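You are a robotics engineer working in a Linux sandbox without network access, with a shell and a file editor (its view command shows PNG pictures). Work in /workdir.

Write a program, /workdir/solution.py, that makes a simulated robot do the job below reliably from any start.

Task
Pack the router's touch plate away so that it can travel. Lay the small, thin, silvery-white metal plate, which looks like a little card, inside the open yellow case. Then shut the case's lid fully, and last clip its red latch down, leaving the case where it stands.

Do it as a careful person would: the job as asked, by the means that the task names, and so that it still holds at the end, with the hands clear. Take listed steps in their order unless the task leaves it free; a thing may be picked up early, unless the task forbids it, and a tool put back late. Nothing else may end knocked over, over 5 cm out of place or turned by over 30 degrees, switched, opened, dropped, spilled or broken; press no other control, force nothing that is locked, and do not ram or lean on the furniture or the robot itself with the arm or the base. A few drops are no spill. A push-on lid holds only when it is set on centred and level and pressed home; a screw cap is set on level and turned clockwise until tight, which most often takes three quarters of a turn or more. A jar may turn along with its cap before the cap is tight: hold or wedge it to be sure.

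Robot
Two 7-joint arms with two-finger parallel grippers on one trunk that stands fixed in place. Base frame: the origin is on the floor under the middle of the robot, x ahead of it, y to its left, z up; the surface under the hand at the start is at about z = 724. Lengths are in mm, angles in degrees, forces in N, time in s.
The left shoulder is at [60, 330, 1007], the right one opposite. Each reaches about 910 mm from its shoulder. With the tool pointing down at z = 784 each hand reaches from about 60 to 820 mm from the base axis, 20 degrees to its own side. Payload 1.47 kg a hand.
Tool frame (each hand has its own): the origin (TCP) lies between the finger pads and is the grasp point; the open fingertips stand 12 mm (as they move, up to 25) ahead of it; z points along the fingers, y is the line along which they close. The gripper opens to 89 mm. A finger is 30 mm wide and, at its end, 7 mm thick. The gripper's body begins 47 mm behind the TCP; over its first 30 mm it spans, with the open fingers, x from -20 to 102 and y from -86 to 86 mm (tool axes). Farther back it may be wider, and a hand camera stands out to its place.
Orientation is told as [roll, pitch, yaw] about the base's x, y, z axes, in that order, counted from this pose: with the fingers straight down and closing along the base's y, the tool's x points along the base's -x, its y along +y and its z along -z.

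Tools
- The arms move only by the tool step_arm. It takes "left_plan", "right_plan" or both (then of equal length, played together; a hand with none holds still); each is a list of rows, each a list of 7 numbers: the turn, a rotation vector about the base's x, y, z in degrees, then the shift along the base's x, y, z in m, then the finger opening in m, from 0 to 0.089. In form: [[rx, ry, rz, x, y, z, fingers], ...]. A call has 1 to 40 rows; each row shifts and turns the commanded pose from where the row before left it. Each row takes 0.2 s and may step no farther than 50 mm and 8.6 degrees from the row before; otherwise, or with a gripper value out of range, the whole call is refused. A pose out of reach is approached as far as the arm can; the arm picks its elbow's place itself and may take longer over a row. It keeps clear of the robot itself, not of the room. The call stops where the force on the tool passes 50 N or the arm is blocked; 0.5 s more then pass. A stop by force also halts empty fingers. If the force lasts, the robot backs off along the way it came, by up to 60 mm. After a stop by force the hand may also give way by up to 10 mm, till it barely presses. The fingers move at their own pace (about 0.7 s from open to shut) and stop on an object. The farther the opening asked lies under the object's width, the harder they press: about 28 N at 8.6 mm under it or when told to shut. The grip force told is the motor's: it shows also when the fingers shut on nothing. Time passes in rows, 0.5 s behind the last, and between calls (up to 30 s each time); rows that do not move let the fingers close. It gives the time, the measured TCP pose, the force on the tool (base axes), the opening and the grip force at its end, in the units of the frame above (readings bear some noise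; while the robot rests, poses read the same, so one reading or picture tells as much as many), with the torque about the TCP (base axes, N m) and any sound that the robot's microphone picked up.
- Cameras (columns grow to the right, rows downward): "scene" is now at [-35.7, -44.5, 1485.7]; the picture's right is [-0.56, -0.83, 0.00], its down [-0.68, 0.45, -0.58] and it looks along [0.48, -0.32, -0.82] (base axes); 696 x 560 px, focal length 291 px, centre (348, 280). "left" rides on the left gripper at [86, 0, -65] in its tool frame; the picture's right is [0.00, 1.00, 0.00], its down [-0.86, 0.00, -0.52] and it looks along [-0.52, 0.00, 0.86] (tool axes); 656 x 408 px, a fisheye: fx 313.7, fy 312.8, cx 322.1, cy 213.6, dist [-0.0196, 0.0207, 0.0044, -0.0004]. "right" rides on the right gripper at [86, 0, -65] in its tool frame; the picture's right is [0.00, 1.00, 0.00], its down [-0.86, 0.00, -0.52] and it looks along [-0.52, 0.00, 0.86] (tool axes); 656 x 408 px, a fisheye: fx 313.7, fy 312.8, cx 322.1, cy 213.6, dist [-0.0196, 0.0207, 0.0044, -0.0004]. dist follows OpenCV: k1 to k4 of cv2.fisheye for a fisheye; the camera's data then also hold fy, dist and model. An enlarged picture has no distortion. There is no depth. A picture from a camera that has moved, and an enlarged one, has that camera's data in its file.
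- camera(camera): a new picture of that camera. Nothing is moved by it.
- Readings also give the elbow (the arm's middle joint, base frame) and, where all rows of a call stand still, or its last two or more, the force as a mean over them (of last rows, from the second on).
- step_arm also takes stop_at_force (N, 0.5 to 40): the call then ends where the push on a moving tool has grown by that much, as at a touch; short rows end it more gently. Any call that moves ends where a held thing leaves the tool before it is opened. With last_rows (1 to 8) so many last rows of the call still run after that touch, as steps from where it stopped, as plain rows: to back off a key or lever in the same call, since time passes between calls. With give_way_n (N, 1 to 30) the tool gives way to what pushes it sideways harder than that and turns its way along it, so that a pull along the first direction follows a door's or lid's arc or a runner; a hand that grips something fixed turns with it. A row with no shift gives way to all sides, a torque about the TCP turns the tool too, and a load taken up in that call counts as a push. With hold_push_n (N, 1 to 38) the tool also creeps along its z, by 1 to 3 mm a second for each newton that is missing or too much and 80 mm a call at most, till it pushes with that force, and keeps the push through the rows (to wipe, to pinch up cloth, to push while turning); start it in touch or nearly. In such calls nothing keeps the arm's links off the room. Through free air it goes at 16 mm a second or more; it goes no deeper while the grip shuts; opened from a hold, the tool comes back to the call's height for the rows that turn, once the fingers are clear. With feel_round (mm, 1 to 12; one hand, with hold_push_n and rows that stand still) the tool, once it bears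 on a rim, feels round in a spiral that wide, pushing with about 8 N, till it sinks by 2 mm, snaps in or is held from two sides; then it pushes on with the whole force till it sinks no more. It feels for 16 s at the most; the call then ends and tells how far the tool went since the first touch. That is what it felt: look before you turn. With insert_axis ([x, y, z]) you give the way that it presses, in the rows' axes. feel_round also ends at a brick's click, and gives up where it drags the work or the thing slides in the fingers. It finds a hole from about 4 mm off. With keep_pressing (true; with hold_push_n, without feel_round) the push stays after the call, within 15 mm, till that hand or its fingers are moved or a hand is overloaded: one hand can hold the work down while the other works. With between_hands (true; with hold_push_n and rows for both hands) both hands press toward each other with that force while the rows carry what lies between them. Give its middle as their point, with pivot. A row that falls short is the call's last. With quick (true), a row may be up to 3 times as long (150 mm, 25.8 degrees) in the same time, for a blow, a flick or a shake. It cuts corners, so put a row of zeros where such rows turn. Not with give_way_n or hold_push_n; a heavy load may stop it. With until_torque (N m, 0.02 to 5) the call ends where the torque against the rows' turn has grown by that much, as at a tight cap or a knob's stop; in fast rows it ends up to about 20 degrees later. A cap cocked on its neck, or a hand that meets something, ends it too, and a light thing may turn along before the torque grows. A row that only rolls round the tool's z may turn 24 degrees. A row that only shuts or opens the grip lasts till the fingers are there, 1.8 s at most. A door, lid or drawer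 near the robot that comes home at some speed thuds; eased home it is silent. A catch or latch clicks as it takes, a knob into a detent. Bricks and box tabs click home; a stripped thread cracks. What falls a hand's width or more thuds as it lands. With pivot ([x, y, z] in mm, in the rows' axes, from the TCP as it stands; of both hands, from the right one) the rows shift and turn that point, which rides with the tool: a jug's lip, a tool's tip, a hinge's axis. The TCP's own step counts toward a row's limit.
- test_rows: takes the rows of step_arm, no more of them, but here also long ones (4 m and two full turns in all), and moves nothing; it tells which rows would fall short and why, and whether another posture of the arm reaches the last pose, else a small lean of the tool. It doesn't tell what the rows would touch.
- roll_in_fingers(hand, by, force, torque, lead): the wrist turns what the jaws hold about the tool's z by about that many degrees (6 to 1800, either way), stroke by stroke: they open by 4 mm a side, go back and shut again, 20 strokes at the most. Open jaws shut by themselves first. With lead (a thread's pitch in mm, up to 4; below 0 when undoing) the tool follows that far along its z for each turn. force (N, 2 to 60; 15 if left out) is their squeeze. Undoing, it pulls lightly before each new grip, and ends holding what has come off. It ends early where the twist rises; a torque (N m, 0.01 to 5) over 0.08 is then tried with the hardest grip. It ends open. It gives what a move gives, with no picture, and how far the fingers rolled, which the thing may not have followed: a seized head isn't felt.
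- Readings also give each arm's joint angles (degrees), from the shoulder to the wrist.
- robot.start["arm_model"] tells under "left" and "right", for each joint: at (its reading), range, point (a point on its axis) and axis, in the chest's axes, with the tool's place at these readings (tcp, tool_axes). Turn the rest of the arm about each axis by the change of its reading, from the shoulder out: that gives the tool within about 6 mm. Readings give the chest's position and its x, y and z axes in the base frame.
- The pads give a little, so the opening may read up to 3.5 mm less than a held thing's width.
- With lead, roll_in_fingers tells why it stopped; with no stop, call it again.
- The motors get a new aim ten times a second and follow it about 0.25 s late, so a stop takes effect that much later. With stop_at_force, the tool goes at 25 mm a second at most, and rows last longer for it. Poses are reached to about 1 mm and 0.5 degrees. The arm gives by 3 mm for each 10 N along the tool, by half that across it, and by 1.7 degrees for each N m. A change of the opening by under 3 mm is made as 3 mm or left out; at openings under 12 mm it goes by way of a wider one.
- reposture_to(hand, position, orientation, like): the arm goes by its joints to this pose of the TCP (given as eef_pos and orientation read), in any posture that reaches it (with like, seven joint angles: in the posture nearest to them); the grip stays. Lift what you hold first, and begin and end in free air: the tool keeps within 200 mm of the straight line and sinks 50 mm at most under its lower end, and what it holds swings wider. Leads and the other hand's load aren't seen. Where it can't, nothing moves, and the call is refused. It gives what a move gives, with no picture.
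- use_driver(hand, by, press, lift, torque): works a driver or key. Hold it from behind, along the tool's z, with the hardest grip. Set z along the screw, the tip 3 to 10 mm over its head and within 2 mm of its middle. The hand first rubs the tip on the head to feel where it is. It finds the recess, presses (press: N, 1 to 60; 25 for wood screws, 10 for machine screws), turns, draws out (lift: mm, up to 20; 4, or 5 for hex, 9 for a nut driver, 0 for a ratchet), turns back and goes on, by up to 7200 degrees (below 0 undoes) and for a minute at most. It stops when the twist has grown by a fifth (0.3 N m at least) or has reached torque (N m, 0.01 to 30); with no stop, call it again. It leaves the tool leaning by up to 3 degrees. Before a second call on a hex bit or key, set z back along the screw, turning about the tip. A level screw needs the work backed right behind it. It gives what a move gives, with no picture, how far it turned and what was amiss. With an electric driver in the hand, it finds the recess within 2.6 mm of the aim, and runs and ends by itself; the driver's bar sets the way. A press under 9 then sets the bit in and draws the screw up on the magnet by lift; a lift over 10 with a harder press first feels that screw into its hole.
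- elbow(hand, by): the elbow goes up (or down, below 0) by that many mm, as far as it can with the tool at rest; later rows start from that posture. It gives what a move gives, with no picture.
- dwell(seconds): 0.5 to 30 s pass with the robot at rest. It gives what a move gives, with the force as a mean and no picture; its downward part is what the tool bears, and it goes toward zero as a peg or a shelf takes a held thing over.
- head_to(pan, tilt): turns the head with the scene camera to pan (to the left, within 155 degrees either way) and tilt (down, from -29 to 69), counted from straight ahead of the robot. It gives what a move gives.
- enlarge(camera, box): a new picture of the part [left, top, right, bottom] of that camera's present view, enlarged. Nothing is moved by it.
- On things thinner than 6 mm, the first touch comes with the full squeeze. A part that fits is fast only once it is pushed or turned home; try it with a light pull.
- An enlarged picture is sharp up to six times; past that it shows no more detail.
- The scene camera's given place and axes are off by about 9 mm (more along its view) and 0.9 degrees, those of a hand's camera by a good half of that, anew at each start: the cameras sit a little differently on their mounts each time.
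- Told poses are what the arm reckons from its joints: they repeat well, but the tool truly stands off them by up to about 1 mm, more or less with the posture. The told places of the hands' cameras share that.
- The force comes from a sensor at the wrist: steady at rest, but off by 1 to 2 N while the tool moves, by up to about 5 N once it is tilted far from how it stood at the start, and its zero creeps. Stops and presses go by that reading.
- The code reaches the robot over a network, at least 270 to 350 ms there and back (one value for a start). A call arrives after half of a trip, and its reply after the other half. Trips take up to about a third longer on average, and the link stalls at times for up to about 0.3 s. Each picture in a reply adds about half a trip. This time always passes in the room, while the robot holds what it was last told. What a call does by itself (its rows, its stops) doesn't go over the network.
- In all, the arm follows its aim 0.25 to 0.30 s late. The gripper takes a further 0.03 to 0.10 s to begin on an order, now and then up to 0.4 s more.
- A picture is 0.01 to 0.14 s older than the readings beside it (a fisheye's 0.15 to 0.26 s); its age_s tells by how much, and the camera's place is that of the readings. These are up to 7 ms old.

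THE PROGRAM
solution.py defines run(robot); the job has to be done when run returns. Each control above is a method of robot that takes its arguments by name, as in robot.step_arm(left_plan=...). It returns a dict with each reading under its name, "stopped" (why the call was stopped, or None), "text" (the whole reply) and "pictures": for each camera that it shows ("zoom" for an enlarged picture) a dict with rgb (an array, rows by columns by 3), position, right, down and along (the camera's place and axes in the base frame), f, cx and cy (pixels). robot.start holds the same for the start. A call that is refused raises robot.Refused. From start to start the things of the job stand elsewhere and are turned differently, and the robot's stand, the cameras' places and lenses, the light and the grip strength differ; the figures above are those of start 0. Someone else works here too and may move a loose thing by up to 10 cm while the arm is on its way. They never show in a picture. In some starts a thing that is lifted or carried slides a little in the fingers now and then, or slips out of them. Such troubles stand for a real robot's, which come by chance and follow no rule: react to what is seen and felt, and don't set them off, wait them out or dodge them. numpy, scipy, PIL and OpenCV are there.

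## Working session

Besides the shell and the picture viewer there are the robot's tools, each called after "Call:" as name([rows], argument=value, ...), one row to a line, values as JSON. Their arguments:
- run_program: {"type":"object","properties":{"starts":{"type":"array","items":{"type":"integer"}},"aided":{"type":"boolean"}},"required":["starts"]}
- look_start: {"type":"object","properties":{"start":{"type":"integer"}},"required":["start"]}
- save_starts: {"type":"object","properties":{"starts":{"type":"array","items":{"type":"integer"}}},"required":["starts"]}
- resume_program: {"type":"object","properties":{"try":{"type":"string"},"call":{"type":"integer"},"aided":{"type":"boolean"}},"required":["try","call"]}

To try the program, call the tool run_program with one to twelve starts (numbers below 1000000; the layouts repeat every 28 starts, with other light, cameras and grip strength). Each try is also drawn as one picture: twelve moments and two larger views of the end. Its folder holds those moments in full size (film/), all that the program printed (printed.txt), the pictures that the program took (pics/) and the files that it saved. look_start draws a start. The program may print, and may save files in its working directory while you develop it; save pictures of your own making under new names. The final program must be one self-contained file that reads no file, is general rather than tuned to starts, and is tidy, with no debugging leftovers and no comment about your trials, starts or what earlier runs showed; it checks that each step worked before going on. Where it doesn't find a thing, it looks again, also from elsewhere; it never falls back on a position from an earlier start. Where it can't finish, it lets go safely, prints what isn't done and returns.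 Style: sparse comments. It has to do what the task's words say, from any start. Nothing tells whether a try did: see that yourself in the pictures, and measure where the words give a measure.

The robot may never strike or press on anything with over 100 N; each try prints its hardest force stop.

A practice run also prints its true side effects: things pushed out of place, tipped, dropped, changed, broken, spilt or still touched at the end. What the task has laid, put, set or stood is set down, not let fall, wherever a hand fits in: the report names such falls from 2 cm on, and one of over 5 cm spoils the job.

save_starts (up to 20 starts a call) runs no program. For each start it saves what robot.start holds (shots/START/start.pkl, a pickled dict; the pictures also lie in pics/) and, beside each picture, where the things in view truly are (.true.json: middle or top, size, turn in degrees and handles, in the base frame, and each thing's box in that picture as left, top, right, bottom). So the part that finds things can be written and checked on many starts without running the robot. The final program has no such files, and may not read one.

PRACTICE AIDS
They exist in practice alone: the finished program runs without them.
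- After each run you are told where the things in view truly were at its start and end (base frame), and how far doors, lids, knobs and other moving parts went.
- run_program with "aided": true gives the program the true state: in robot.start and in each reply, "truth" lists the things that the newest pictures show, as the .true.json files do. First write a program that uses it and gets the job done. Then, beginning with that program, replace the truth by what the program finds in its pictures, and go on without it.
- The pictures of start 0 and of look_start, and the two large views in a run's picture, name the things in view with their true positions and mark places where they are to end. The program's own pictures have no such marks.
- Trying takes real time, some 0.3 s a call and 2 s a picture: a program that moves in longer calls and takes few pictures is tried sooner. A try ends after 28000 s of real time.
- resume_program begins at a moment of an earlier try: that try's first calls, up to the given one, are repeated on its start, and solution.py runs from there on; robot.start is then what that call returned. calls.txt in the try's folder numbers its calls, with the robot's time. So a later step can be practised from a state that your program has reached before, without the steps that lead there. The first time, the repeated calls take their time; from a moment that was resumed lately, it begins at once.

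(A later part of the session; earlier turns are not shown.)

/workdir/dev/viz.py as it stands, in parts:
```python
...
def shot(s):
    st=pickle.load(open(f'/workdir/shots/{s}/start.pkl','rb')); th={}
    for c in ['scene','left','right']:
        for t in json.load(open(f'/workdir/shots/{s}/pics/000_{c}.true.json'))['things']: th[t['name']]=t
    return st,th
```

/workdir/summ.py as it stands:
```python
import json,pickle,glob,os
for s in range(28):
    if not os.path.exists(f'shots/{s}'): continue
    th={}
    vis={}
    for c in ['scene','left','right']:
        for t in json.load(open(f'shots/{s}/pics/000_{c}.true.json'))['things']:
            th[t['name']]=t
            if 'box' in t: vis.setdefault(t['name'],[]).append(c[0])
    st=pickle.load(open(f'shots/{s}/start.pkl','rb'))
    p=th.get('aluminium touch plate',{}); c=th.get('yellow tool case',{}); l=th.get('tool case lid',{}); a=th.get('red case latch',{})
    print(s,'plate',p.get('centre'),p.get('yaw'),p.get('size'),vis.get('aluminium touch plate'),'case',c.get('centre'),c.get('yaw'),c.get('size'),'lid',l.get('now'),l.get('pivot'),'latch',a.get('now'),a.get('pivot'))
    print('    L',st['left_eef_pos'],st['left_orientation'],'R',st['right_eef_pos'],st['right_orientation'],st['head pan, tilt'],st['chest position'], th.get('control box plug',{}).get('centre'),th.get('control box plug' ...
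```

View /workdir/tmp/a.png

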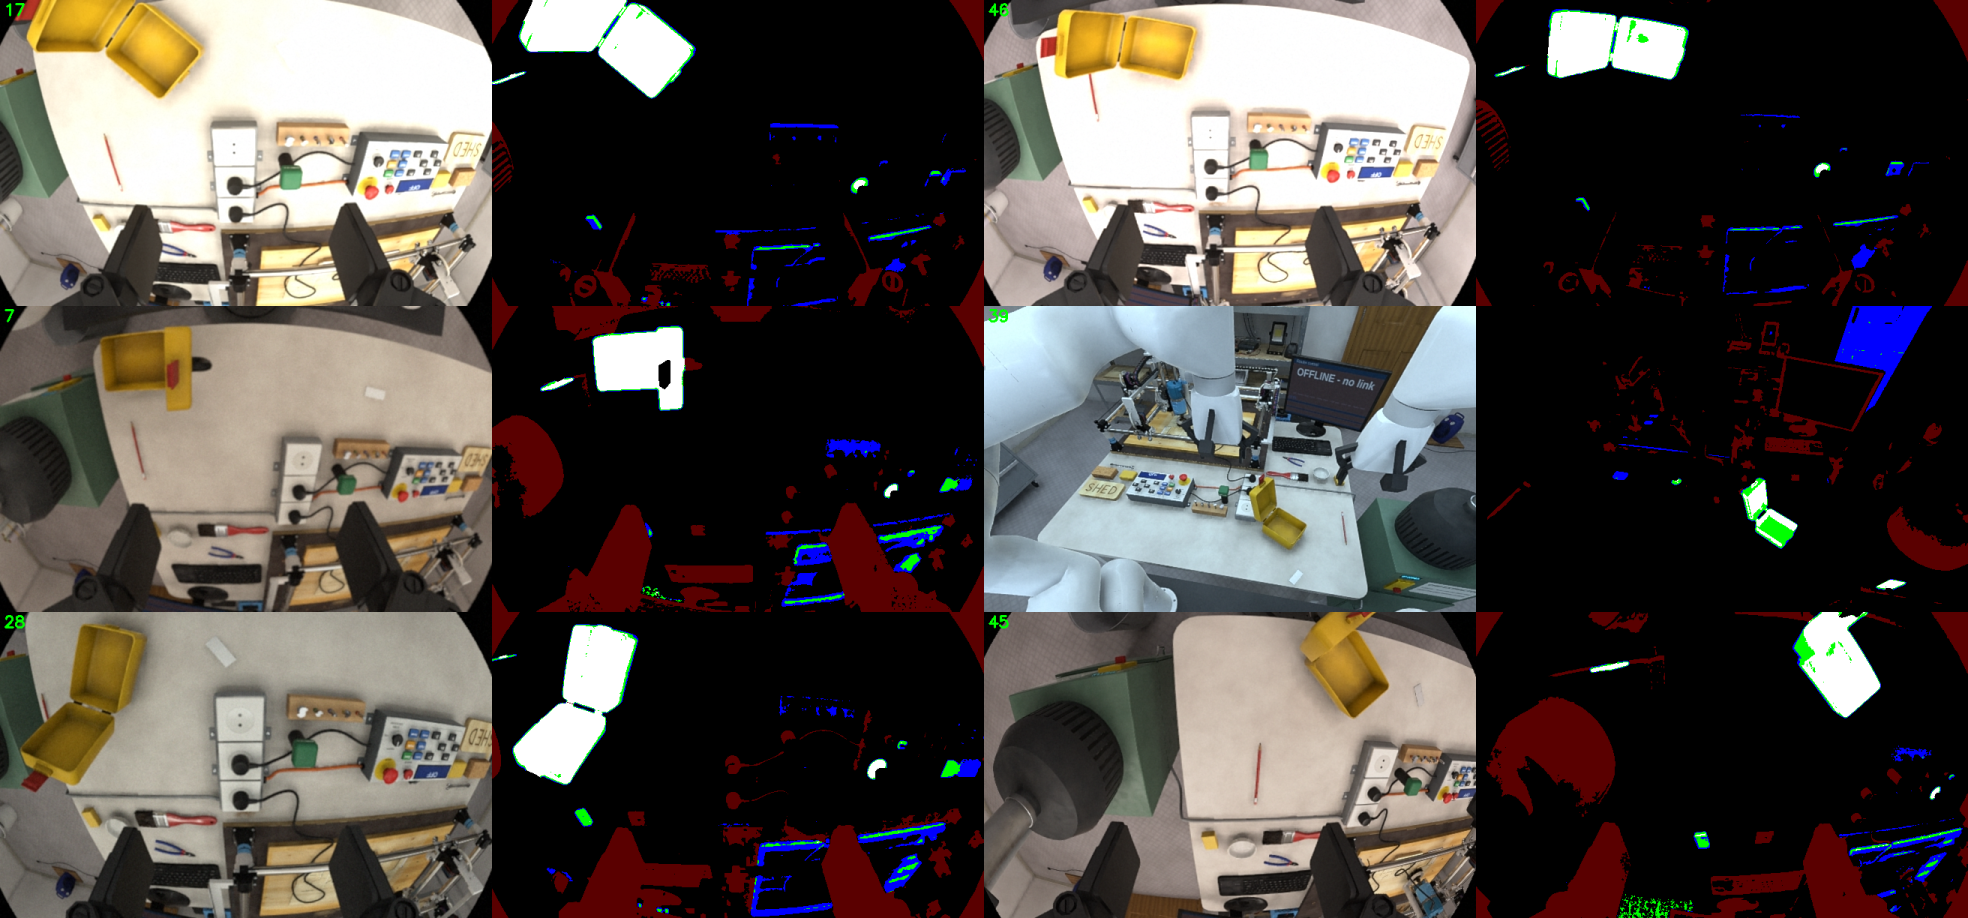

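```bash
cd /workdir && ls && cat dev/lib0.py dev/kin0.py dev/viz.py && cat dev/e5.py && python3 summ.py | head -40
```

```text
dev
mont.py
pics
runs
shots
show.sh
solution.py
start0
summ.py
tmp
import numpy as np, pickle, time
from scipy.spatial.transform import Rotation as Rot
R0=np.diag([-1.,1.,-1.])
def rot(axis,deg):
    a=np.asarray(axis,float); return Rot.from_rotvec(a/np.linalg.norm(a)*np.radians(deg)).as_matrix()
def down(yaw): return rot([0,0,1],yaw)@R0
class Bot:
    def __init__(s,robot):
        s.r=robot; s.last=robot.start; s.truth={}; s.n=0
        s.grip={h:robot.start[h+'_grip_width'] for h in('left','right')}
        s.note(robot.start)
    def note(s,res):
        if 'left_eef_pos' in res: s.last=res
        tr=res.get('truth')
        if tr:
            if isinstance(tr,dict): tr=tr.get('things',tr)
            for t in tr: s.truth[t['name']]=t
        return res
    def pose(s,h):
        return np.array(s.last[h+'_eef_pos'],float), Rot.from_euler('xyz',s.last[h+'_orientation'],degrees=True).as_matrix()@R0
    def rows(s,h,way,grip=None,mm=40,deg=8):
        p,R=s.pose(h); rows=[]
        if grip is not None: s.grip[h]=grip
        for q,Q in way:
            if Q is None: Q=R
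            q=np.asarray(q,float)
            rv=Rot.from_matrix(Q@R.T).as_rotvec(degrees=True)
            n=max(1,int(np.ceil(max(np.linalg.norm(q-p)/mm,np.linalg.norm(rv)/deg))))
            rows+=[[*(rv/n),*((q-p)/n/1000),min(0.089,s.grip[h]/1000)]]*n
            p,R=q,Q
        return [[float(x) for x in r] for r in rows]
    def go(s,h,way,grip=None,mm=40,deg=8,hold=0,**kw):
        rows=s.rows(h,way,grip,mm,deg)
        rows+=[[0,0,0,0,0,0,rows[-1][6]]]*hold
        for i in range(0,len(rows),40):
            res=s.note(s.r.step_arm(**{h+'_plan':rows[i:i+40]},**kw))
            if res['stopped']: break
        s.say(h,res)
        return res
    def say(s,h,res):
        print(f"t={res['time_s']} {h} p={res[h+'_eef_pos']} o={res[h+'_orientation']} F={res[h+'_force']} T={res[h+'_ft_torque']} w={res[h+'_grip_width']} g={res[h+'_grasp_force']} J={res[h+'_joint angles']} stop={res['stopped']}", [k+':'+str(res[k]) for k in res if 'sound' in k])
    def shot(s,cam,name=None):
        res=s.note(s.r.camera(camera=cam))
        p=res['pictures'][cam]
        if name: pickle.dump((p,dict(s.truth)),open(name+'.pkl','wb'))
        return p
class Arm:
    def __init__(s,start,h):
        m=start['arm_model'][h]
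        A=np.array(start['chest axes'],float).T; o=np.array(start['chest position'],float)
        s.at=np.array(m['at']); s.lim=np.array(m['range'])
        s.pt=np.array(m['point'])@A.T+o; ax=np.array(m['axis'])@A.T; s.ax=ax/np.linalg.norm(ax,axis=1)[:,None]
        s.tcp=A@np.array(m['tcp'])+o; s.R=Rot.from_matrix(A@np.array(m['tool_axes']).T).as_matrix()
        s.side=1 if h=='left' else -1
    def fk(s,q):
        Rs=Rot.from_rotvec(s.ax*np.radians(q-s.at)[:,None]).as_matrix()
        R=np.eye(3); t=np.zeros(3); pts=[];axs=[]
        for i in range(7):
            pts.append(R@s.pt[i]+t); axs.append(R@s.ax[i])
            t=t+R@(s.pt[i]-Rs[i]@s.pt[i]); R=R@Rs[i]
        return R@s.tcp+t,R@s.R,np.array(pts),np.array(axs)
    def ik(s,p,R,q=None):
        if q is None:
            d=p-s.pt[0]; az=np.degrees(np.arctan2(d[1],d[0])); j1=-s.side*az
            x=R[:,0]; rel=(np.degrees(np.arctan2(x[1],x[0]))-az+180)%360-180
            q=np.array([j1,0,0,110,0,70,s.side*rel],float)
        q=np.array(q,float)
        for it in range(60):
            a,A,pts,axs=s.fk(q)
            e=np.r_[(p-a)/300,Rot.from_matrix(R@A.T).as_rotvec()]
            J=np.vstack([np.cross(axs,a-pts).T/300,axs.T])
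            Jp=J.T@np.linalg.inv(J@J.T+1e-3*np.eye(6))
            n=np.zeros(7); n[2]=-0.3*np.radians(q[2]) if it<45 else 0
            dq=Jp@e+(np.eye(7)-Jp@J)@n
            dq*=min(1,0.3/max(1e-9,abs(dq).max()))
            q=np.clip(q+np.degrees(dq),s.lim[:,0]+3,s.lim[:,1]-3)
            if abs(dq).max()<1e-4: break
        return q,np.linalg.norm(e)*300
def ori(R): return [float(x) for x in Rot.from_matrix(R@R0).as_euler('xyz',degrees=True)]
def repose(b,h,p,R):
    arm=Arm(b.r.start,h); q,e=arm.ik(np.array(p,float),R)
    print('repose',h,np.round(q),round(e,1))
    res=b.note(b.r.reposture_to(hand=h,position=[float(x) for x in p],orientation=ori(R),like=[float(x) for x in q]))
    b.say(h,res); return res
import numpy as np, cv2, pickle, json
from scipy.spatial.transform import Rotation as Rot
def project(pic,P):
    d=np.asarray(P,float)-pic['position']
    x,y,z=d@np.array(pic['right']),d@np.array(pic['down']),d@np.array(pic['along'])
    if pic.get('model')=='fisheye':
        r=np.hypot(x,y); th=np.arctan2(r,z); k=pic['dist']; t2=th*th
        s=th*(1+t2*(k[0]+t2*(k[1]+t2*(k[2]+t2*k[3]))))/np.maximum(r,1e-9)
        return np.stack([pic['cx']+pic['f']*x*s,pic['cy']+pic['fy']*y*s],-1)
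    z=np.maximum(z,1e-6)
    return np.stack([pic['cx']+pic['f']*x/z,pic['cy']+pic['f']*y/z],-1)
def plane(pic,o,e1,e2,r1,r2,k=3,grid=20):
    a=np.arange(r1[0],r1[1],1/k); b=np.arange(r2[1],r2[0],-1/k)
    P=o+a[None,:,None]*e1+b[:,None,None]*e2
    uv=project(pic,P).astype(np.float32)
    im=cv2.remap(pic['rgb'][...,::-1].copy(),uv[...,0],uv[...,1],cv2.INTER_CUBIC)
    if grid:
        ov=im.copy()
        for x in range(int(np.ceil(r1[0]/grid))*grid,r1[1],grid):
            c=int((x-r1[0])*k); cv2.line(ov,(c,0),(c,im.shape[0]),(255,255,0),1); cv2.putText(im,str(x),(c+1,12),0,0.4,(255,0,0),1);cv2.putText(ov,str(x),(c+1,12),0,0.4,(255,0,0),1)
        for y in range(int(np.ceil(r2[0]/grid))*grid,r2[1],grid):
            c=int((r2[1]-y)*k); cv2.line(ov,(0,c),(im.shape[1],c),(255,255,0),1); cv2.putText(im,str(y),(1,c-1),0,0.4,(255,0,0),1);cv2.putText(ov,str(y),(1,c-1),0,0.4,(255,0,0),1)
        im=cv2.addWeighted(im,0.65,ov,0.35,0)
    return im
def loadpic(png):
    p=json.load(open(png[:-4]+'.json')); p={k:(np.array(v) if isinstance(v,list) else v) for k,v in p.items()}
    p['rgb']=cv2.imread(png)[...,::-1].copy(); return p
def frame(C,yaw):
    u=np.array([np.cos(np.radians(yaw)),np.sin(np.radians(yaw)),0]); return np.array(C,float),u,np.cross([0,0,1],u),np.array([0,0,1.])
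def shot(s):
    st=pickle.load(open(f'/workdir/shots/{s}/start.pkl','rb')); th={}
    for c in ['scene','left','right']:
        for t in json.load(open(f'/workdir/shots/{s}/pics/000_{c}.true.json'))['things']: th[t['name']]=t
    return st,th
def run(robot):
    b=Bot(robot)
    T=b.truth
    C=np.array([399,-253,724.]); yaw=156
    u=rot([0,0,1],yaw)@[1,0,0]; v=np.cross([0,0,1],u); Z=np.array([0,0,1.])
    b.grip['left']=0;b.grip['right']=50
    def st(): print('   lid',T['tool case lid']['now'],'latch',T['red case latch']['now'],'case',T['yellow tool case']['centre'],T['yellow tool case']['yaw'],T['yellow tool case']['tilt'],b.last['right_force'],[l for l in b.last['text'].split('\n') if 'sound' in l or 'click' in l])
    p,R=b.pose('left')
    b.note(robot.enlarge(camera='left',box=[240,130,400,290]))
    for k in range(14):
        r=b.note(robot.step_arm(left_plan=[[0,0,0,*(float(x) for x in -u*(0.001)),0]]+[[0,0,0,0,0,0,0]]*2,right_plan=[[0,0,0,*(float(x) for x in u*(0.001)),0.05]]+[[0,0,0,0,0,0,0.05]]*2)); b.say('left',r); st()
        if T['red case latch']['now']<1 or r['stopped']: print(r['text']); print(r.keys()); break
    b.shot('left'); b.shot('right')
    b.note(robot.enlarge(camera='left',box=[240,130,400,290]))
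    b.go('left',[(p+u*40+Z*20,R)]);st()
    b.shot('left')
    b.note(robot.enlarge(camera='left',box=[240,130,400,290]))
0 plate [392.0, -34.0, 725.0] 38.0 [60.0, 25.0, 3.0] ['s', 'l', 'r'] case [391.0, -251.0, 755.0] 157.0 [156.0, 120.0, 63.0] lid 105.0 [465.0, -282.0, 787.0] latch 80.0 [513.0, -302.0, 935.0]
    L [385.6, -68.0, 1133.1] [0.0, 0.0, 0.0] R [346.0, -371.6, 1213.3] [0.0, 0.0, 0.0] [-33.9, 54.6] [-0.1, 0.0, 1007.0] [600.0, 0.0, 774.0] 180.0 []
1 plate [322.0, -146.0, 725.0] -107.0 [60.0, 25.0, 3.0] ['s', 'l', 'r'] case [401.0, -6.0, 755.0] -58.0 [156.0, 120.0, 63.0] lid 105.0 [358.0, 62.0, 787.0] latch 80.0 [329.0, 106.0, 935.0]
    L [344.6, 185.9, 1136.8] [0.0, 0.0, -0.1] R [368.9, -131.9, 1114.4] [0.0, -0.1, -0.1] [-8.9, 62.6] [-0.1, 0.0, 1007.0] [600.0, 100.0, 774.0] 180.0 ['beech bit block']
2 plate [355.0, 206.0, 725.0] 63.0 [60.0, 25.0, 3.0] ['s', 'l', 'r'] case [309.0, 45.0, 755.0] 122.0 [156.0, 120.0, 63.0] lid 105.0 [352.0, -23.0, 787.0] latch 80.0 [380.0, -68.0, 935.0]
    L [353.3, 168.9, 1140.5] [0.0, 0.0, 0.0] R [374.0, -116.2, 1199.8] [0.0, 0.0, -0.1] [13.8, 63.8] [-0.1, -0.0, 1007.0] None None ['beech bit block', 'program dial']
3 plate [365.0, 84.0, 725.0] 102.0 [60.0, 25.0, 3.0] ['s', 'l', 'r'] case None None None lid 105.0 [657.0, -25.0, 787.0] latch 80.0 [682.0, 21.0, 935.0]
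    L [376.5, 108.5, 1168.0] [-0.2, -0.2, -0.1] R [362.5, -147.7, 1129.9] [0.0, 0.0, 0.0] [2.7, 45.7] [0.1, -0.1, 1007.1] [600.0, 100.0, 774.0] 180.0 []
4 plate [260.0, 267.0, 725.0] 68.0 [60.0, 25.0, 3.0] ['s', 'l', 'r'] case None None None lid 105.0 [287.0, 24.0, 787.0] latch 80.0 [245.0, 56.0, 935.0]
    L [315.5, 232.6, 1170.7] [0.0, 0.0, 0.1] R [370.3, -127.4, 1209.6] [0.0, 0.0, 0.0] [7.7, 66.9] [0.0, 0.1, 1006.9] None None []
5 plate [549.0, -84.0, 725.0] 38.0 [60.0, 25.0, 3.0] ['s', 'l', 'r'] case None None None lid 105.0 [633.0, -197.0, 787.0] latch 80.0 [673.0, -162.0, 935.0]
    L [385.7, 67.9, 1120.4] [0.0, 0.0, 0.0] R [315.9, -231.7, 1173.5] [-0.1, 0.1, -0.1] [-31.5, 52.6] [-0.1, -0.3, 1006.9] [650.0, 50.0, 774.0] -180.0 ['beech bit block']
6 plate [369.0, 297.0, 725.0] -56.0 [60.0, 25.0, 3.0] ['s', 'l', 'r'] case [356.0, -117.0, 755.0] -121.0 [156.0, 120.0, 63.0] lid 105.0 [397.0, -48.0, 787.0] latch 80.0 [424.0, -3.0, 935.0]
    L [372.8, 118.2, 1175.5] [0.0, 0.1, -0.2] R [352.8, -169.9, 1112.9] [0.1, -0.1, 0.1] [2.2, 66.5] [-0.1, 0.0, 1007.2] None None ['pencil']
7 plate [347.0, 283.0, 725.0] -96.0 [60.0, 25.0, 3.0] ['s', 'l', 'r'] case None None None lid 105.0 [277.0, -183.0, 787.0] latch 80.0 [280.0, -131.0, 935.0]
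    L [317.7, -41.8, 1173.1] [0.1, -0.1, -0.3] R [391.7, -467.3, 1153.3] [0.0, 0.0, 0.0] [-1.1, 52.6] [-0.0, 0.1, 1006.9] None None []
8 plate [264.0, -111.0, 725.0] 92.0 [60.0, 25.0, 3.0] ['s', 'l', 'r'] case None None None lid 105.0 [513.0, -220.0, 787.0] latch 80.0 [532.0, -269.0, 935.0]
    L [320.1, -8.2, 1217.5] [-0.1, 0.0, 0.1] R [331.6, -386.5, 1127.8] [0.1, -0.1, 0.0] [-30.2, 56.4] [-0.2, -0.1, 1007.0] None None ['pencil']
9 plate [233.0, -246.0, 725.0] -179.0 [60.0, 25.0, 3.0] ['s', 'l', 'r'] case None None None lid 105.0 [593.0, -380.0, 787.0] latch 80.0 [593.0, -432.0, 935.0]
    L [319.4, -16.5, 1193.5] [-0.1, 0.0, 0.0] R [291.7, -446.4, 1182.0] [-0.1, 0.1, -0.1] [-29.7, 47.7] [0.1, -0.0, 1006.9] None None []
10 plate [289.0, -95.0, 725.0] -43.0 [60.0, 25.0, 3.0] ['s', 'l', 'r'] case None None None lid 105.0 [600.0, -195.0, 787.0] latch 80.0 [619.0, -244.0, 935.0]
    L [386.2, 62.6, 1163.4] [0.0, 0.0, 0.0] R [299.9, -251.8, 1191.2] [-0.1, 0.1, 0.0] [-18.6, 50.0] [0.0, 0.1, 1007.0] [600.0, 50.0, 774.0] -180.0 []
11 plate [250.0, -135.0, 725.0] 146.0 [60.0, 25.0, 3.0] ['s', 'l', 'r'] case [440.0, -74.0, 755.0] -120.0 [156.0, 120.0, 63.0] lid 105.0 [480.0, -4.0, 787.0] latch 80.0 [506.0, 41.0, 935.0]
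    L [366.0, 138.2, 1213.1] [-0.1, 0.0, -0.1] R [336.7, -199.6, 1119.1] [0.0, 0.0, -0.1] [9.7, 59.9] [0.0, 0.1, 1007.1] None None []
12 plate [276.0, 66.0, 725.0] 111.0 [60.0, 25.0, 3.0] ['s', 'l', 'r'] case [346.0, -139.0, 755.0] 175.0 [156.0, 120.0, 63.0] lid 105.0 [426.0, -146.0, 787.0] latch 80.0 [478.0, -150.0, 935.0]
    L [458.3, 65.3, 1191.3] [0.0, 0.0, 0.0] R [305.4, -245.4, 1168.8] [0.0, 0.0, 0.0] [4.2, 55.1] [0.1, -0.0, 1006.7] [600.0, 0.0, 774.0] -180.0 []
13 plate [449.0, -133.0, 725.0] -14.0 [60.0, 25.0, 3.0] ['s', 'l', 'r'] case None None None lid 105.0 [595.0, -259.0, 787.0] latch 80.0 [575.0, -308.0, 935.0]
    L [390.7, 23.7, 1092.0] [-0.1, 0.1, 0.1] R [381.4, -425.9, 1212.6] [0.0, -0.1, 0.0] [-15.2, 47.8] [-0.1, 0.1, 1007.1] [600.0, 0.0, 774.0] -180.0 ['beech bit block', 'control box cord', 'router plug']
14 plate [408.0, 85.0, 725.0] -179.0 [60.0, 25.0, 3.0] ['s', 'l', 'r'] case None None None lid 105.0 [548.0, -102.0, 787.0] latch 80.0 [545.0, -50.0, 935.0]
    L [381.5, 89.7, 1178.6] [0.1, 0.1, 0.1] R [319.5, -226.0, 1212.6] [0.0, 0.0, 0.0] [-26.3, 60.1] [-0.1, 0.0, 1006.9] None None []
15 plate [358.0, 38.0, 725.0] 144.0 [60.0, 25.0, 3.0] ['s', 'l', 'r'] case [377.0, -169.0, 755.0] -33.0 [156.0, 120.0, 63.0] lid 105.0 [310.0, -125.0, 787.0] latch 80.0 [266.0, -96.0, 935.0]
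    L [320.5, 1.3, 1222.1] [-0.1, -0.1, -0.1] R [352.7, -298.8, 1125.0] [0.2, -0.2, 0.1] [-0.6, 68.8] [-0.1, -0.0, 1007.0] None None ['pencil']
16 plate [423.0, -46.0, 725.0] 15.0 [60.0, 25.0, 3.0] ['s', 'l', 'r'] case None None None lid 105.0 [538.0, -327.0, 787.0] latch 80.0 [522.0, -377.0, 935.0]
    L [315.9, -52.6, 1143.1] [0.0, 0.0, 0.0] R [344.9, -362.4, 1143.9] [0.1, -0.1, -0.1] [-34.4, 51.5] [0.0, -0.1, 1007.2] None None []
17 plate [331.0, 208.0, 725.0] 34.0 [60.0, 25.0, 3.0] ['s', 'l', 'r'] case [311.0, -41.0, 755.0] 45.0 [156.0, 120.0, 63.0] lid 105.0 [255.0, -98.0, 787.0] latch 80.0 [218.0, -135.0, 935.0]
    L [373.4, 116.3, 1121.3] [0.0, 0.0, -0.1] R [334.6, -203.0, 1200.0] [0.0, 0.0, 0.0] [-9.9, 68.0] [-0.0, -0.0, 1007.0] [600.0, 100.0, 774.0] 180.0 ['beech bit block']
18 plate [325.0, 227.0, 725.0] -136.0 [60.0, 25.0, 3.0] ['s', 'l', 'r'] case [305.0, -10.0, 755.0] 74.0 [156.0, 120.0, 63.0] lid 105.0 [283.0, -87.0, 787.0] latch 80.0 [268.0, -138.0, 935.0]
    L [377.2, 106.0, 1152.7] [0.0, 0.0, -0.1] R [354.4, -167.9, 1138.2] [0.1, 0.0, -0.2] [-17.1, 68.8] [0.1, -0.1, 1007.0] [600.0, 100.0, 774.0] 180.0 ['pencil']
19 plate [307.0, 72.0, 725.0] -5.0 [60.0, 25.0, 3.0] ['s', 'l', 'r'] case None None None lid 105.0 [484.0, -138.0, 787.0] latch 80.0 [465.0, -89.0, 935.0]
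    L [381.6, 86.5, 1215.6] [0.0, 0.0, 0.0] R [310.3, -239.1, 1151.4] [0.0, 0.1, -0.1] [-14.4, 57.2] [-0.1, 0.1, 1006.7] None None []Exception ignored on flushing sys.stdout:
BrokenPipeError: [Errno 32] Broken pipe
```

```bash
cd /workdir && python3 summ.py 2>/dev/null | sed -n '41,56p'; python3 - <<'E'
import sys; sys.path.insert(0,'dev')
from viz import *
st,th=shot(0)
for k,t in th.items(): print(k,{a:b for a,b in t.items() if a not in('name',)})
print(st.keys())
print(st['arm_model'])
E
```

```text
20 plate [292.0, -186.0, 725.0] 73.0 [60.0, 25.0, 3.0] ['s', 'l', 'r'] case [527.0, -81.0, 755.0] 110.0 [156.0, 120.0, 63.0] lid 105.0 [554.0, -156.0, 787.0] latch 80.0 [572.0, -206.0, 935.0]
    L [383.7, 81.0, 1121.3] [0.1, 0.0, 0.1] R [280.6, -273.0, 1198.3] [0.0, 0.0, 0.0] [-21.9, 59.1] [0.0, 0.0, 1006.9] [600.0, 100.0, 774.0] -180.0 ['beech bit block']
21 plate [390.0, 217.0, 725.0] 138.0 [60.0, 25.0, 3.0] ['s', 'l', 'r'] case [471.0, -25.0, 755.0] -27.0 [156.0, 120.0, 63.0] lid 105.0 [400.0, 11.0, 787.0] latch 80.0 [353.0, 36.0, 935.0]
    L [342.3, 192.0, 1187.6] [0.0, -0.1, 0.1] R [380.6, -90.2, 1150.5] [-0.1, 0.1, 0.0] [13.7, 58.4] [-0.1, -0.1, 1007.0] None None ['pencil']
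22 plate [341.0, 260.0, 725.0] -67.0 [60.0, 25.0, 3.0] ['s', 'l', 'r'] case None None None lid 105.0 [375.0, 110.0, 787.0] latch 80.0 [426.0, 97.0, 935.0]
    L [344.4, 308.6, 1177.2] [0.1, -0.1, -0.2] R [391.7, -3.9, 1176.0] [0.0, 0.0, 0.0] [-1.7, 57.3] [-0.2, -0.2, 1006.9] [600.0, 50.0, 774.0] -180.0 ['program dial', 'Reset button']
23 plate [342.0, 47.0, 725.0] -88.0 [60.0, 25.0, 3.0] ['s', 'l', 'r'] case None None None lid 105.0 [572.0, 4.0, 787.0] latch 80.0 [558.0, 55.0, 935.0]
    L [407.0, 220.7, 1149.1] [0.0, 0.1, 0.0] R [353.3, -169.9, 1191.7] [0.3, 0.3, -0.1] [11.9, 46.6] [0.1, -0.0, 1007.0] [650.0, 300.0, 774.0] 180.0 []
24 plate [242.0, 3.0, 725.0] 55.0 [60.0, 25.0, 3.0] ['s', 'l', 'r'] case None None None lid 105.0 [610.0, -206.0, 787.0] latch 80.0 [627.0, -256.0, 935.0]
    L [391.0, 18.4, 1173.2] [0.0, 0.0, 0.0] R [377.6, -267.5, 1133.4] [0.0, 0.0, 0.1] [-17.1, 56.3] [0.1, -0.0, 1006.9] [600.0, 50.0, 774.0] 180.0 ['pencil']
25 plate [291.0, 210.0, 725.0] -77.0 [60.0, 25.0, 3.0] ['s', 'l', 'r'] case [375.0, -148.0, 755.0] 25.0 [156.0, 120.0, 63.0] lid 105.0 [302.0, -181.0, 787.0] latch 80.0 [254.0, -203.0, 935.0]
    L [319.3, -26.9, 1154.5] [0.0, 0.0, 0.0] R [286.9, -266.3, 1215.8] [0.1, -0.2, 0.1] [2.9, 56.5] [0.1, -0.1, 1007.1] None None []
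26 plate [367.0, 103.0, 725.0] -74.0 [60.0, 25.0, 3.0] ['s', 'l', 'r'] case None None None lid 105.0 [541.0, -255.0, 787.0] latch 80.0 [545.0, -307.0, 935.0]
    L [320.3, 10.6, 1205.6] [0.1, -0.1, 0.0] R [337.0, -316.7, 1146.1] [0.1, -0.1, 0.1] [-5.2, 50.5] [0.2, 0.1, 1007.2] None None []
27 plate [348.0, -108.0, 725.0] -96.0 [60.0, 25.0, 3.0] ['s', 'l', 'r'] case [466.0, -115.0, 755.0] 111.0 [156.0, 120.0, 63.0] lid 105.0 [494.0, -190.0, 787.0] latch 80.0 [513.0, -239.0, 935.0]
    L [389.6, 42.1, 1092.1] [0.0, -0.1, -0.2] R [334.4, -319.9, 1131.8] [0.1, -0.1, 0.0] [-3.3, 58.0] [-0.0, 0.1, 1006.9] [600.0, 50.0, 774.0] 180.0 ['beech bit block', 'router plug', 'control box cord']
aluminium touch plate {'centre': [392.0, -34.0, 725.0], 'size': [60.0, 25.0, 3.0], 'yaw': 38.0, 'tilt': 0, 'foot_top_z': [724.0, 727.0], 'box': [480, 106, 503, 138]}
yellow case {'top': [394.0, -252.0, 728.0], 'size': [144.0, 114.0], 'yaw': 157.0}
tool case lid {'centre': [512.0, -302.0, 853.0], 'handles': [[538.0, -313.0, 846.0]], 'moves': 'turns', 'axis': [0.39, 0.92, 0.0], 'pivot': [465.0, -282.0, 787.0], 'now': 105.0, 'shut_open': [0.0, 105.0], 'box': [328, 152, 412, 251]}
red case latch {'centre': [519.0, -304.0, 956.0], 'handles': [[521.0, -305.0, 973.0]], 'moves': 'turns', 'axis': [0.39, 0.92, 0.0], 'pivot': [513.0, -302.0, 935.0], 'now': 80.0, 'shut_open': [0.0, 80.0], 'box': [359, 237, 384, 263]}
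blast gate {'centre': [447.0, -760.0, 1152.0], 'handles': [[412.0, -760.0, 1152.0]], 'moves': 'slides', 'axis': [-1.0, 0.0, 0.0], 'now': 0.0, 'shut_open': [0.0, 68.0], 'box': [-38, 257, 1, 293]}
control box plug {'centre': [600.0, 0.0, 774.0], 'size': [36.0, 36.0, 46.0], 'yaw': 180.0, 'tilt': 0, 'foot_top_z': [751.0, 797.0], 'box': [486, 215, 509, 234]}
orange-ringed surfacing router bit {'centre': [495.0, 110.0, 755.0], 'size': [22.0, 22.0, 46.0], 'yaw': 180.0, 'tilt': 0, 'foot_top_z': [732.0, 778.0], 'box': [540, 176, 551, 186]}
yellow tool case {'centre': [391.0, -251.0, 755.0], 'size': [156.0, 120.0, 63.0], 'yaw': 157.0, 'tilt': 0, 'foot_top_z': [724.0, 787.0], 'box': [343, 66, 447, 173]}
green-ringed dovetail router bit {'centre': [495.0, 140.0, 757.0], 'size': [14.0, 14.0, 50.0], 'yaw': 180.0, 'tilt': 0, 'foot_top_z': [732.0, 782.0], 'box': [550, 176, 560, 186]}
stick battery {'centre': [565.0, 115.0, 770.0], 'size': [44.0, 48.0, 92.0], 'yaw': -90.0, 'tilt': 0, 'foot_top_z': [724.0, 816.0], 'box': [522, 192, 556, 228]}
dict_keys(['stopped', 'text', 'time_s', 'left_eef_pos', 'left_orientation', 'left_force', 'left_ft_torque', 'left_grip_width', 'left_grasp_force', 'left_joint angles', 'left_elbow', 'right_eef_pos', 'right_orientation', 'right_force', 'right_ft_torque', 'right_grip_width', 'right_grasp_force', 'right_joint angles', 'right_elbow', 'chest position', 'chest axes', 'head pan, tilt', 'pictures', 'arm_model'])
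{'left': {'at': [45.46, 9.44, 6.03, 78.08, -0.99, 92.56, -128.63], 'range': [[-175.0, 175.0], [-116.0, 118.0], [-175.0, 175.0], [-3.0, 181.0], [-175.0, 175.0], [-95.0, 178.0], [-175.0, 175.0]], 'point': [[60.0, 330.0, 0.0], [60.0, 330.0, 0.0], [93.7, 295.8, 289.0], [125.9, 255.2, 280.5], [338.4, -8.6, 373.0], [338.4, -8.6, 373.0], [385.9, -67.9, 276.0]], 'axis': [[0.0, 0.0, -1.0], [0.7127, 0.7014, 0.0], [-0.115, 0.1168, -0.9865], [0.7815, 0.6237, -0.0172], [-0.6237, 0.7804, -0.0443], [0.7811, 0.6244, 0.0], [0.0002, -0.0003, 1.0]], 'slides': [False, False, False, False, False, False, False], 'tcp': [385.8, -67.9, 126.2], 'tool_axes': [[-1.0, -0.0001, 0.0002], [-0.0001, 1.0, 0.0003], [-0.0002, 0.0003, -1.0]]}, 'right': {'at': [-68.57, -38.6, 31.24, 100.91, 20.46, 112.07, 144.77], 'range': [[-175.0, 175.0], [-116.0, 118.0], [-175.0, 175.0], [-3.0, 181.0], [-175.0, 175.0], [-95.0, 178.0], [-175.0, 175.0]], 'point': [[60.0, -330.0, 0.0], [60.0, -330.0, 0.0], [-6.8, -159.8, 229.0], [31.4, -182.6, 257.0], [284.0, -327.8, 453.0], [284.0, -327.8, 453.0], [346.1, -371.6, 356.0]], 'axis': [[0.0, 0.0, 1.0], [0.9309, 0.3653, 0.0], [-0.2279, 0.5807, 0.7815], [0.6478, 0.6897, -0.3236], [0.7569, -0.5346, 0.3759], [0.5768, 0.8169, 0.0003], [0.0003, 0.0001, -1.0]], 'slides': [False, False, False, False, False, False, False], 'tcp': [346.1, -371.6, 206.2], 'tool_axes': [[-1.0, -0.0001, -0.0003], [-0.0001, 1.0, 0.0001], [0.0003, 0.0001, -1.0]]}}
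```

View /workdir/start0/pics/000_scene.png

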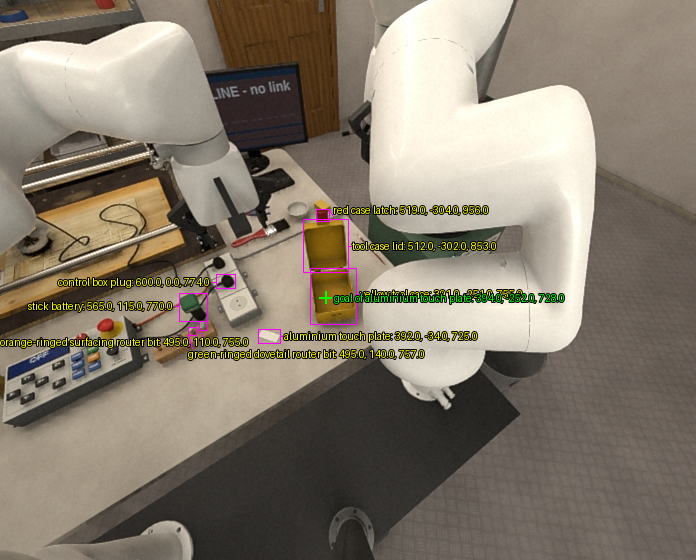

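```bash
cd /workdir && cat dev/e4.py; ls dev runs; python3 - <<'E'
import sys; sys.path.insert(0,'dev')
from viz import *
st,th=shot(0)
for c,p in st['pictures'].items(): print(c,{k:(v if k!='rgb' else (v.shape,v.dtype)) for k,v in p.items()})
import scipy; print(scipy.__version__, np.__version__, cv2.__version__, sys.version)
E
ls runs/012_start0/pics; cat runs/012_start0/pics/*zoom*.json | head -60
```

```text
def run(robot):
    b=Bot(robot)
    T=b.truth
    C=np.array([390,-250,724.]); yaw=157
    u=rot([0,0,1],yaw)@[1,0,0]; v=np.cross([0,0,1],u); Z=np.array([0,0,1.])
    L=C+79.5*u+75*Z
    def st(): print('   lid',T['tool case lid']['now'],'latch',T['red case latch']['now'],'case',T['yellow tool case']['centre'],T['yellow tool case']['yaw'],T['yellow tool case']['tilt'],[l for l in b.last['text'].split('\n') if 'sound' in l or 'click' in l])
    b.go('right',[(C+Z*350,None),([350,-450,1100],None)])
    b.go('left',[(C-v*290+u*90+Z*300,None)])
    R=rot(v,15)@down(yaw+180)
    print(R[:,2]@u,R[:,0]@u)
    repose(b,'left',L+Z*220+u*60,R)
    edge=R@np.array([-15,0,24.5])
    b.go('left',[(L+Z*40+u*34-edge,R)],grip=0)
    b.shot('left'); st()
    for du,dz in ((30,0),(28,-15),(22,-25),(18,-30),(15,-32),(12,-34),(10,-34),(8,-34),(6,-34),(4,-34),(2,-34),(0,-34)):
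        b.go('left',[(L+du*u+dz*Z-edge,R)],mm=3 if dz<0 else 20); st()
        if (du,dz) in((15,-32),(0,-34)):  b.shot('left')
dev:
e1.py
e2.py
e3.py
e4.py
e5.py
kin0.py
lib0.py
t1.py
viz.py

runs:
003_start0
004_start0
005_start0
006_start0
007_start0
008_start0
009_start0
010_start0
011_start0
012_start0
scene {'position': array([ -35.7,  -44.5, 1485.7]), 'right': array([-0.5579, -0.8299,  0.    ]), 'down': array([-0.6766,  0.4549, -0.579 ]), 'along': array([ 0.4805, -0.3231, -0.8153]), 'f': 291.0, 'cx': 348.0, 'cy': 280.0, 'age_s': 0.125, 'rgb': ((560, 696, 3), dtype('uint8'))}
right {'position': array([ 259.5, -372.1, 1277.4]), 'right': array([ 1.1e-03,  1.0e+00, -1.0e-04]), 'down': array([ 0.8558, -0.0009,  0.5172]), 'along': array([ 5.172e-01, -6.000e-04, -8.558e-01]), 'f': 313.7, 'cx': 322.1, 'cy': 213.6, 'fy': 312.8, 'dist': array([-0.0196,  0.0207,  0.0044, -0.0004]), 'model': 'fisheye', 'age_s': 0.234, 'rgb': ((408, 656, 3), dtype('uint8'))}
left {'position': array([ 299.1,  -68.8, 1198.7]), 'right': array([6.e-04, 1.e+00, 3.e-04]), 'down': array([ 8.560e-01, -7.000e-04,  5.169e-01]), 'along': array([ 0.5169, -0.    , -0.856 ]), 'f': 313.7, 'cx': 322.1, 'cy': 213.6, 'fy': 312.8, 'dist': array([-0.0196,  0.0207,  0.0044, -0.0004]), 'model': 'fisheye', 'age_s': 0.189, 'rgb': ((408, 656, 3), dtype('uint8'))}
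1.16.1 2.3.5 4.12.0 3.13.15 (main, Aug  5 2026, 12:25:43) [GCC 15.3.0]
115_right.json
115_right.png
116_zoom.json
116_zoom.png
121_left.json
121_left.png
122_right.json
122_right.png
123_zoom.json
123_zoom.png
125_left.json
125_left.png
126_zoom.json
126_zoom.png
{"position": [215.5, -180.6, 827.3], "right": [0.4051, 0.9143, 0.0061], "down": [0.6446, -0.2903, 0.7073], "along": [0.6484, -0.2826, -0.7069], "f": 1221.5, "cx": 336.9, "cy": 343.1, "age_s": 0.216}{"position": [217.3, -181.4, 826.8], "right": [0.406, 0.9138, 0.0062], "down": [0.6451, -0.2913, 0.7064], "along": [0.6474, -0.2828, -0.7078], "f": 1221.5, "cx": 336.9, "cy": 343.1, "age_s": 0.187}{"position": [191.9, -166.0, 846.0], "right": [0.3954, 0.9185, 0.0017], "down": [0.6352, -0.2748, 0.7219], "along": [0.6634, -0.2844, -0.692], "f": 1221.5, "cx": 336.9, "cy": 343.1, "age_s": 0.213}
```

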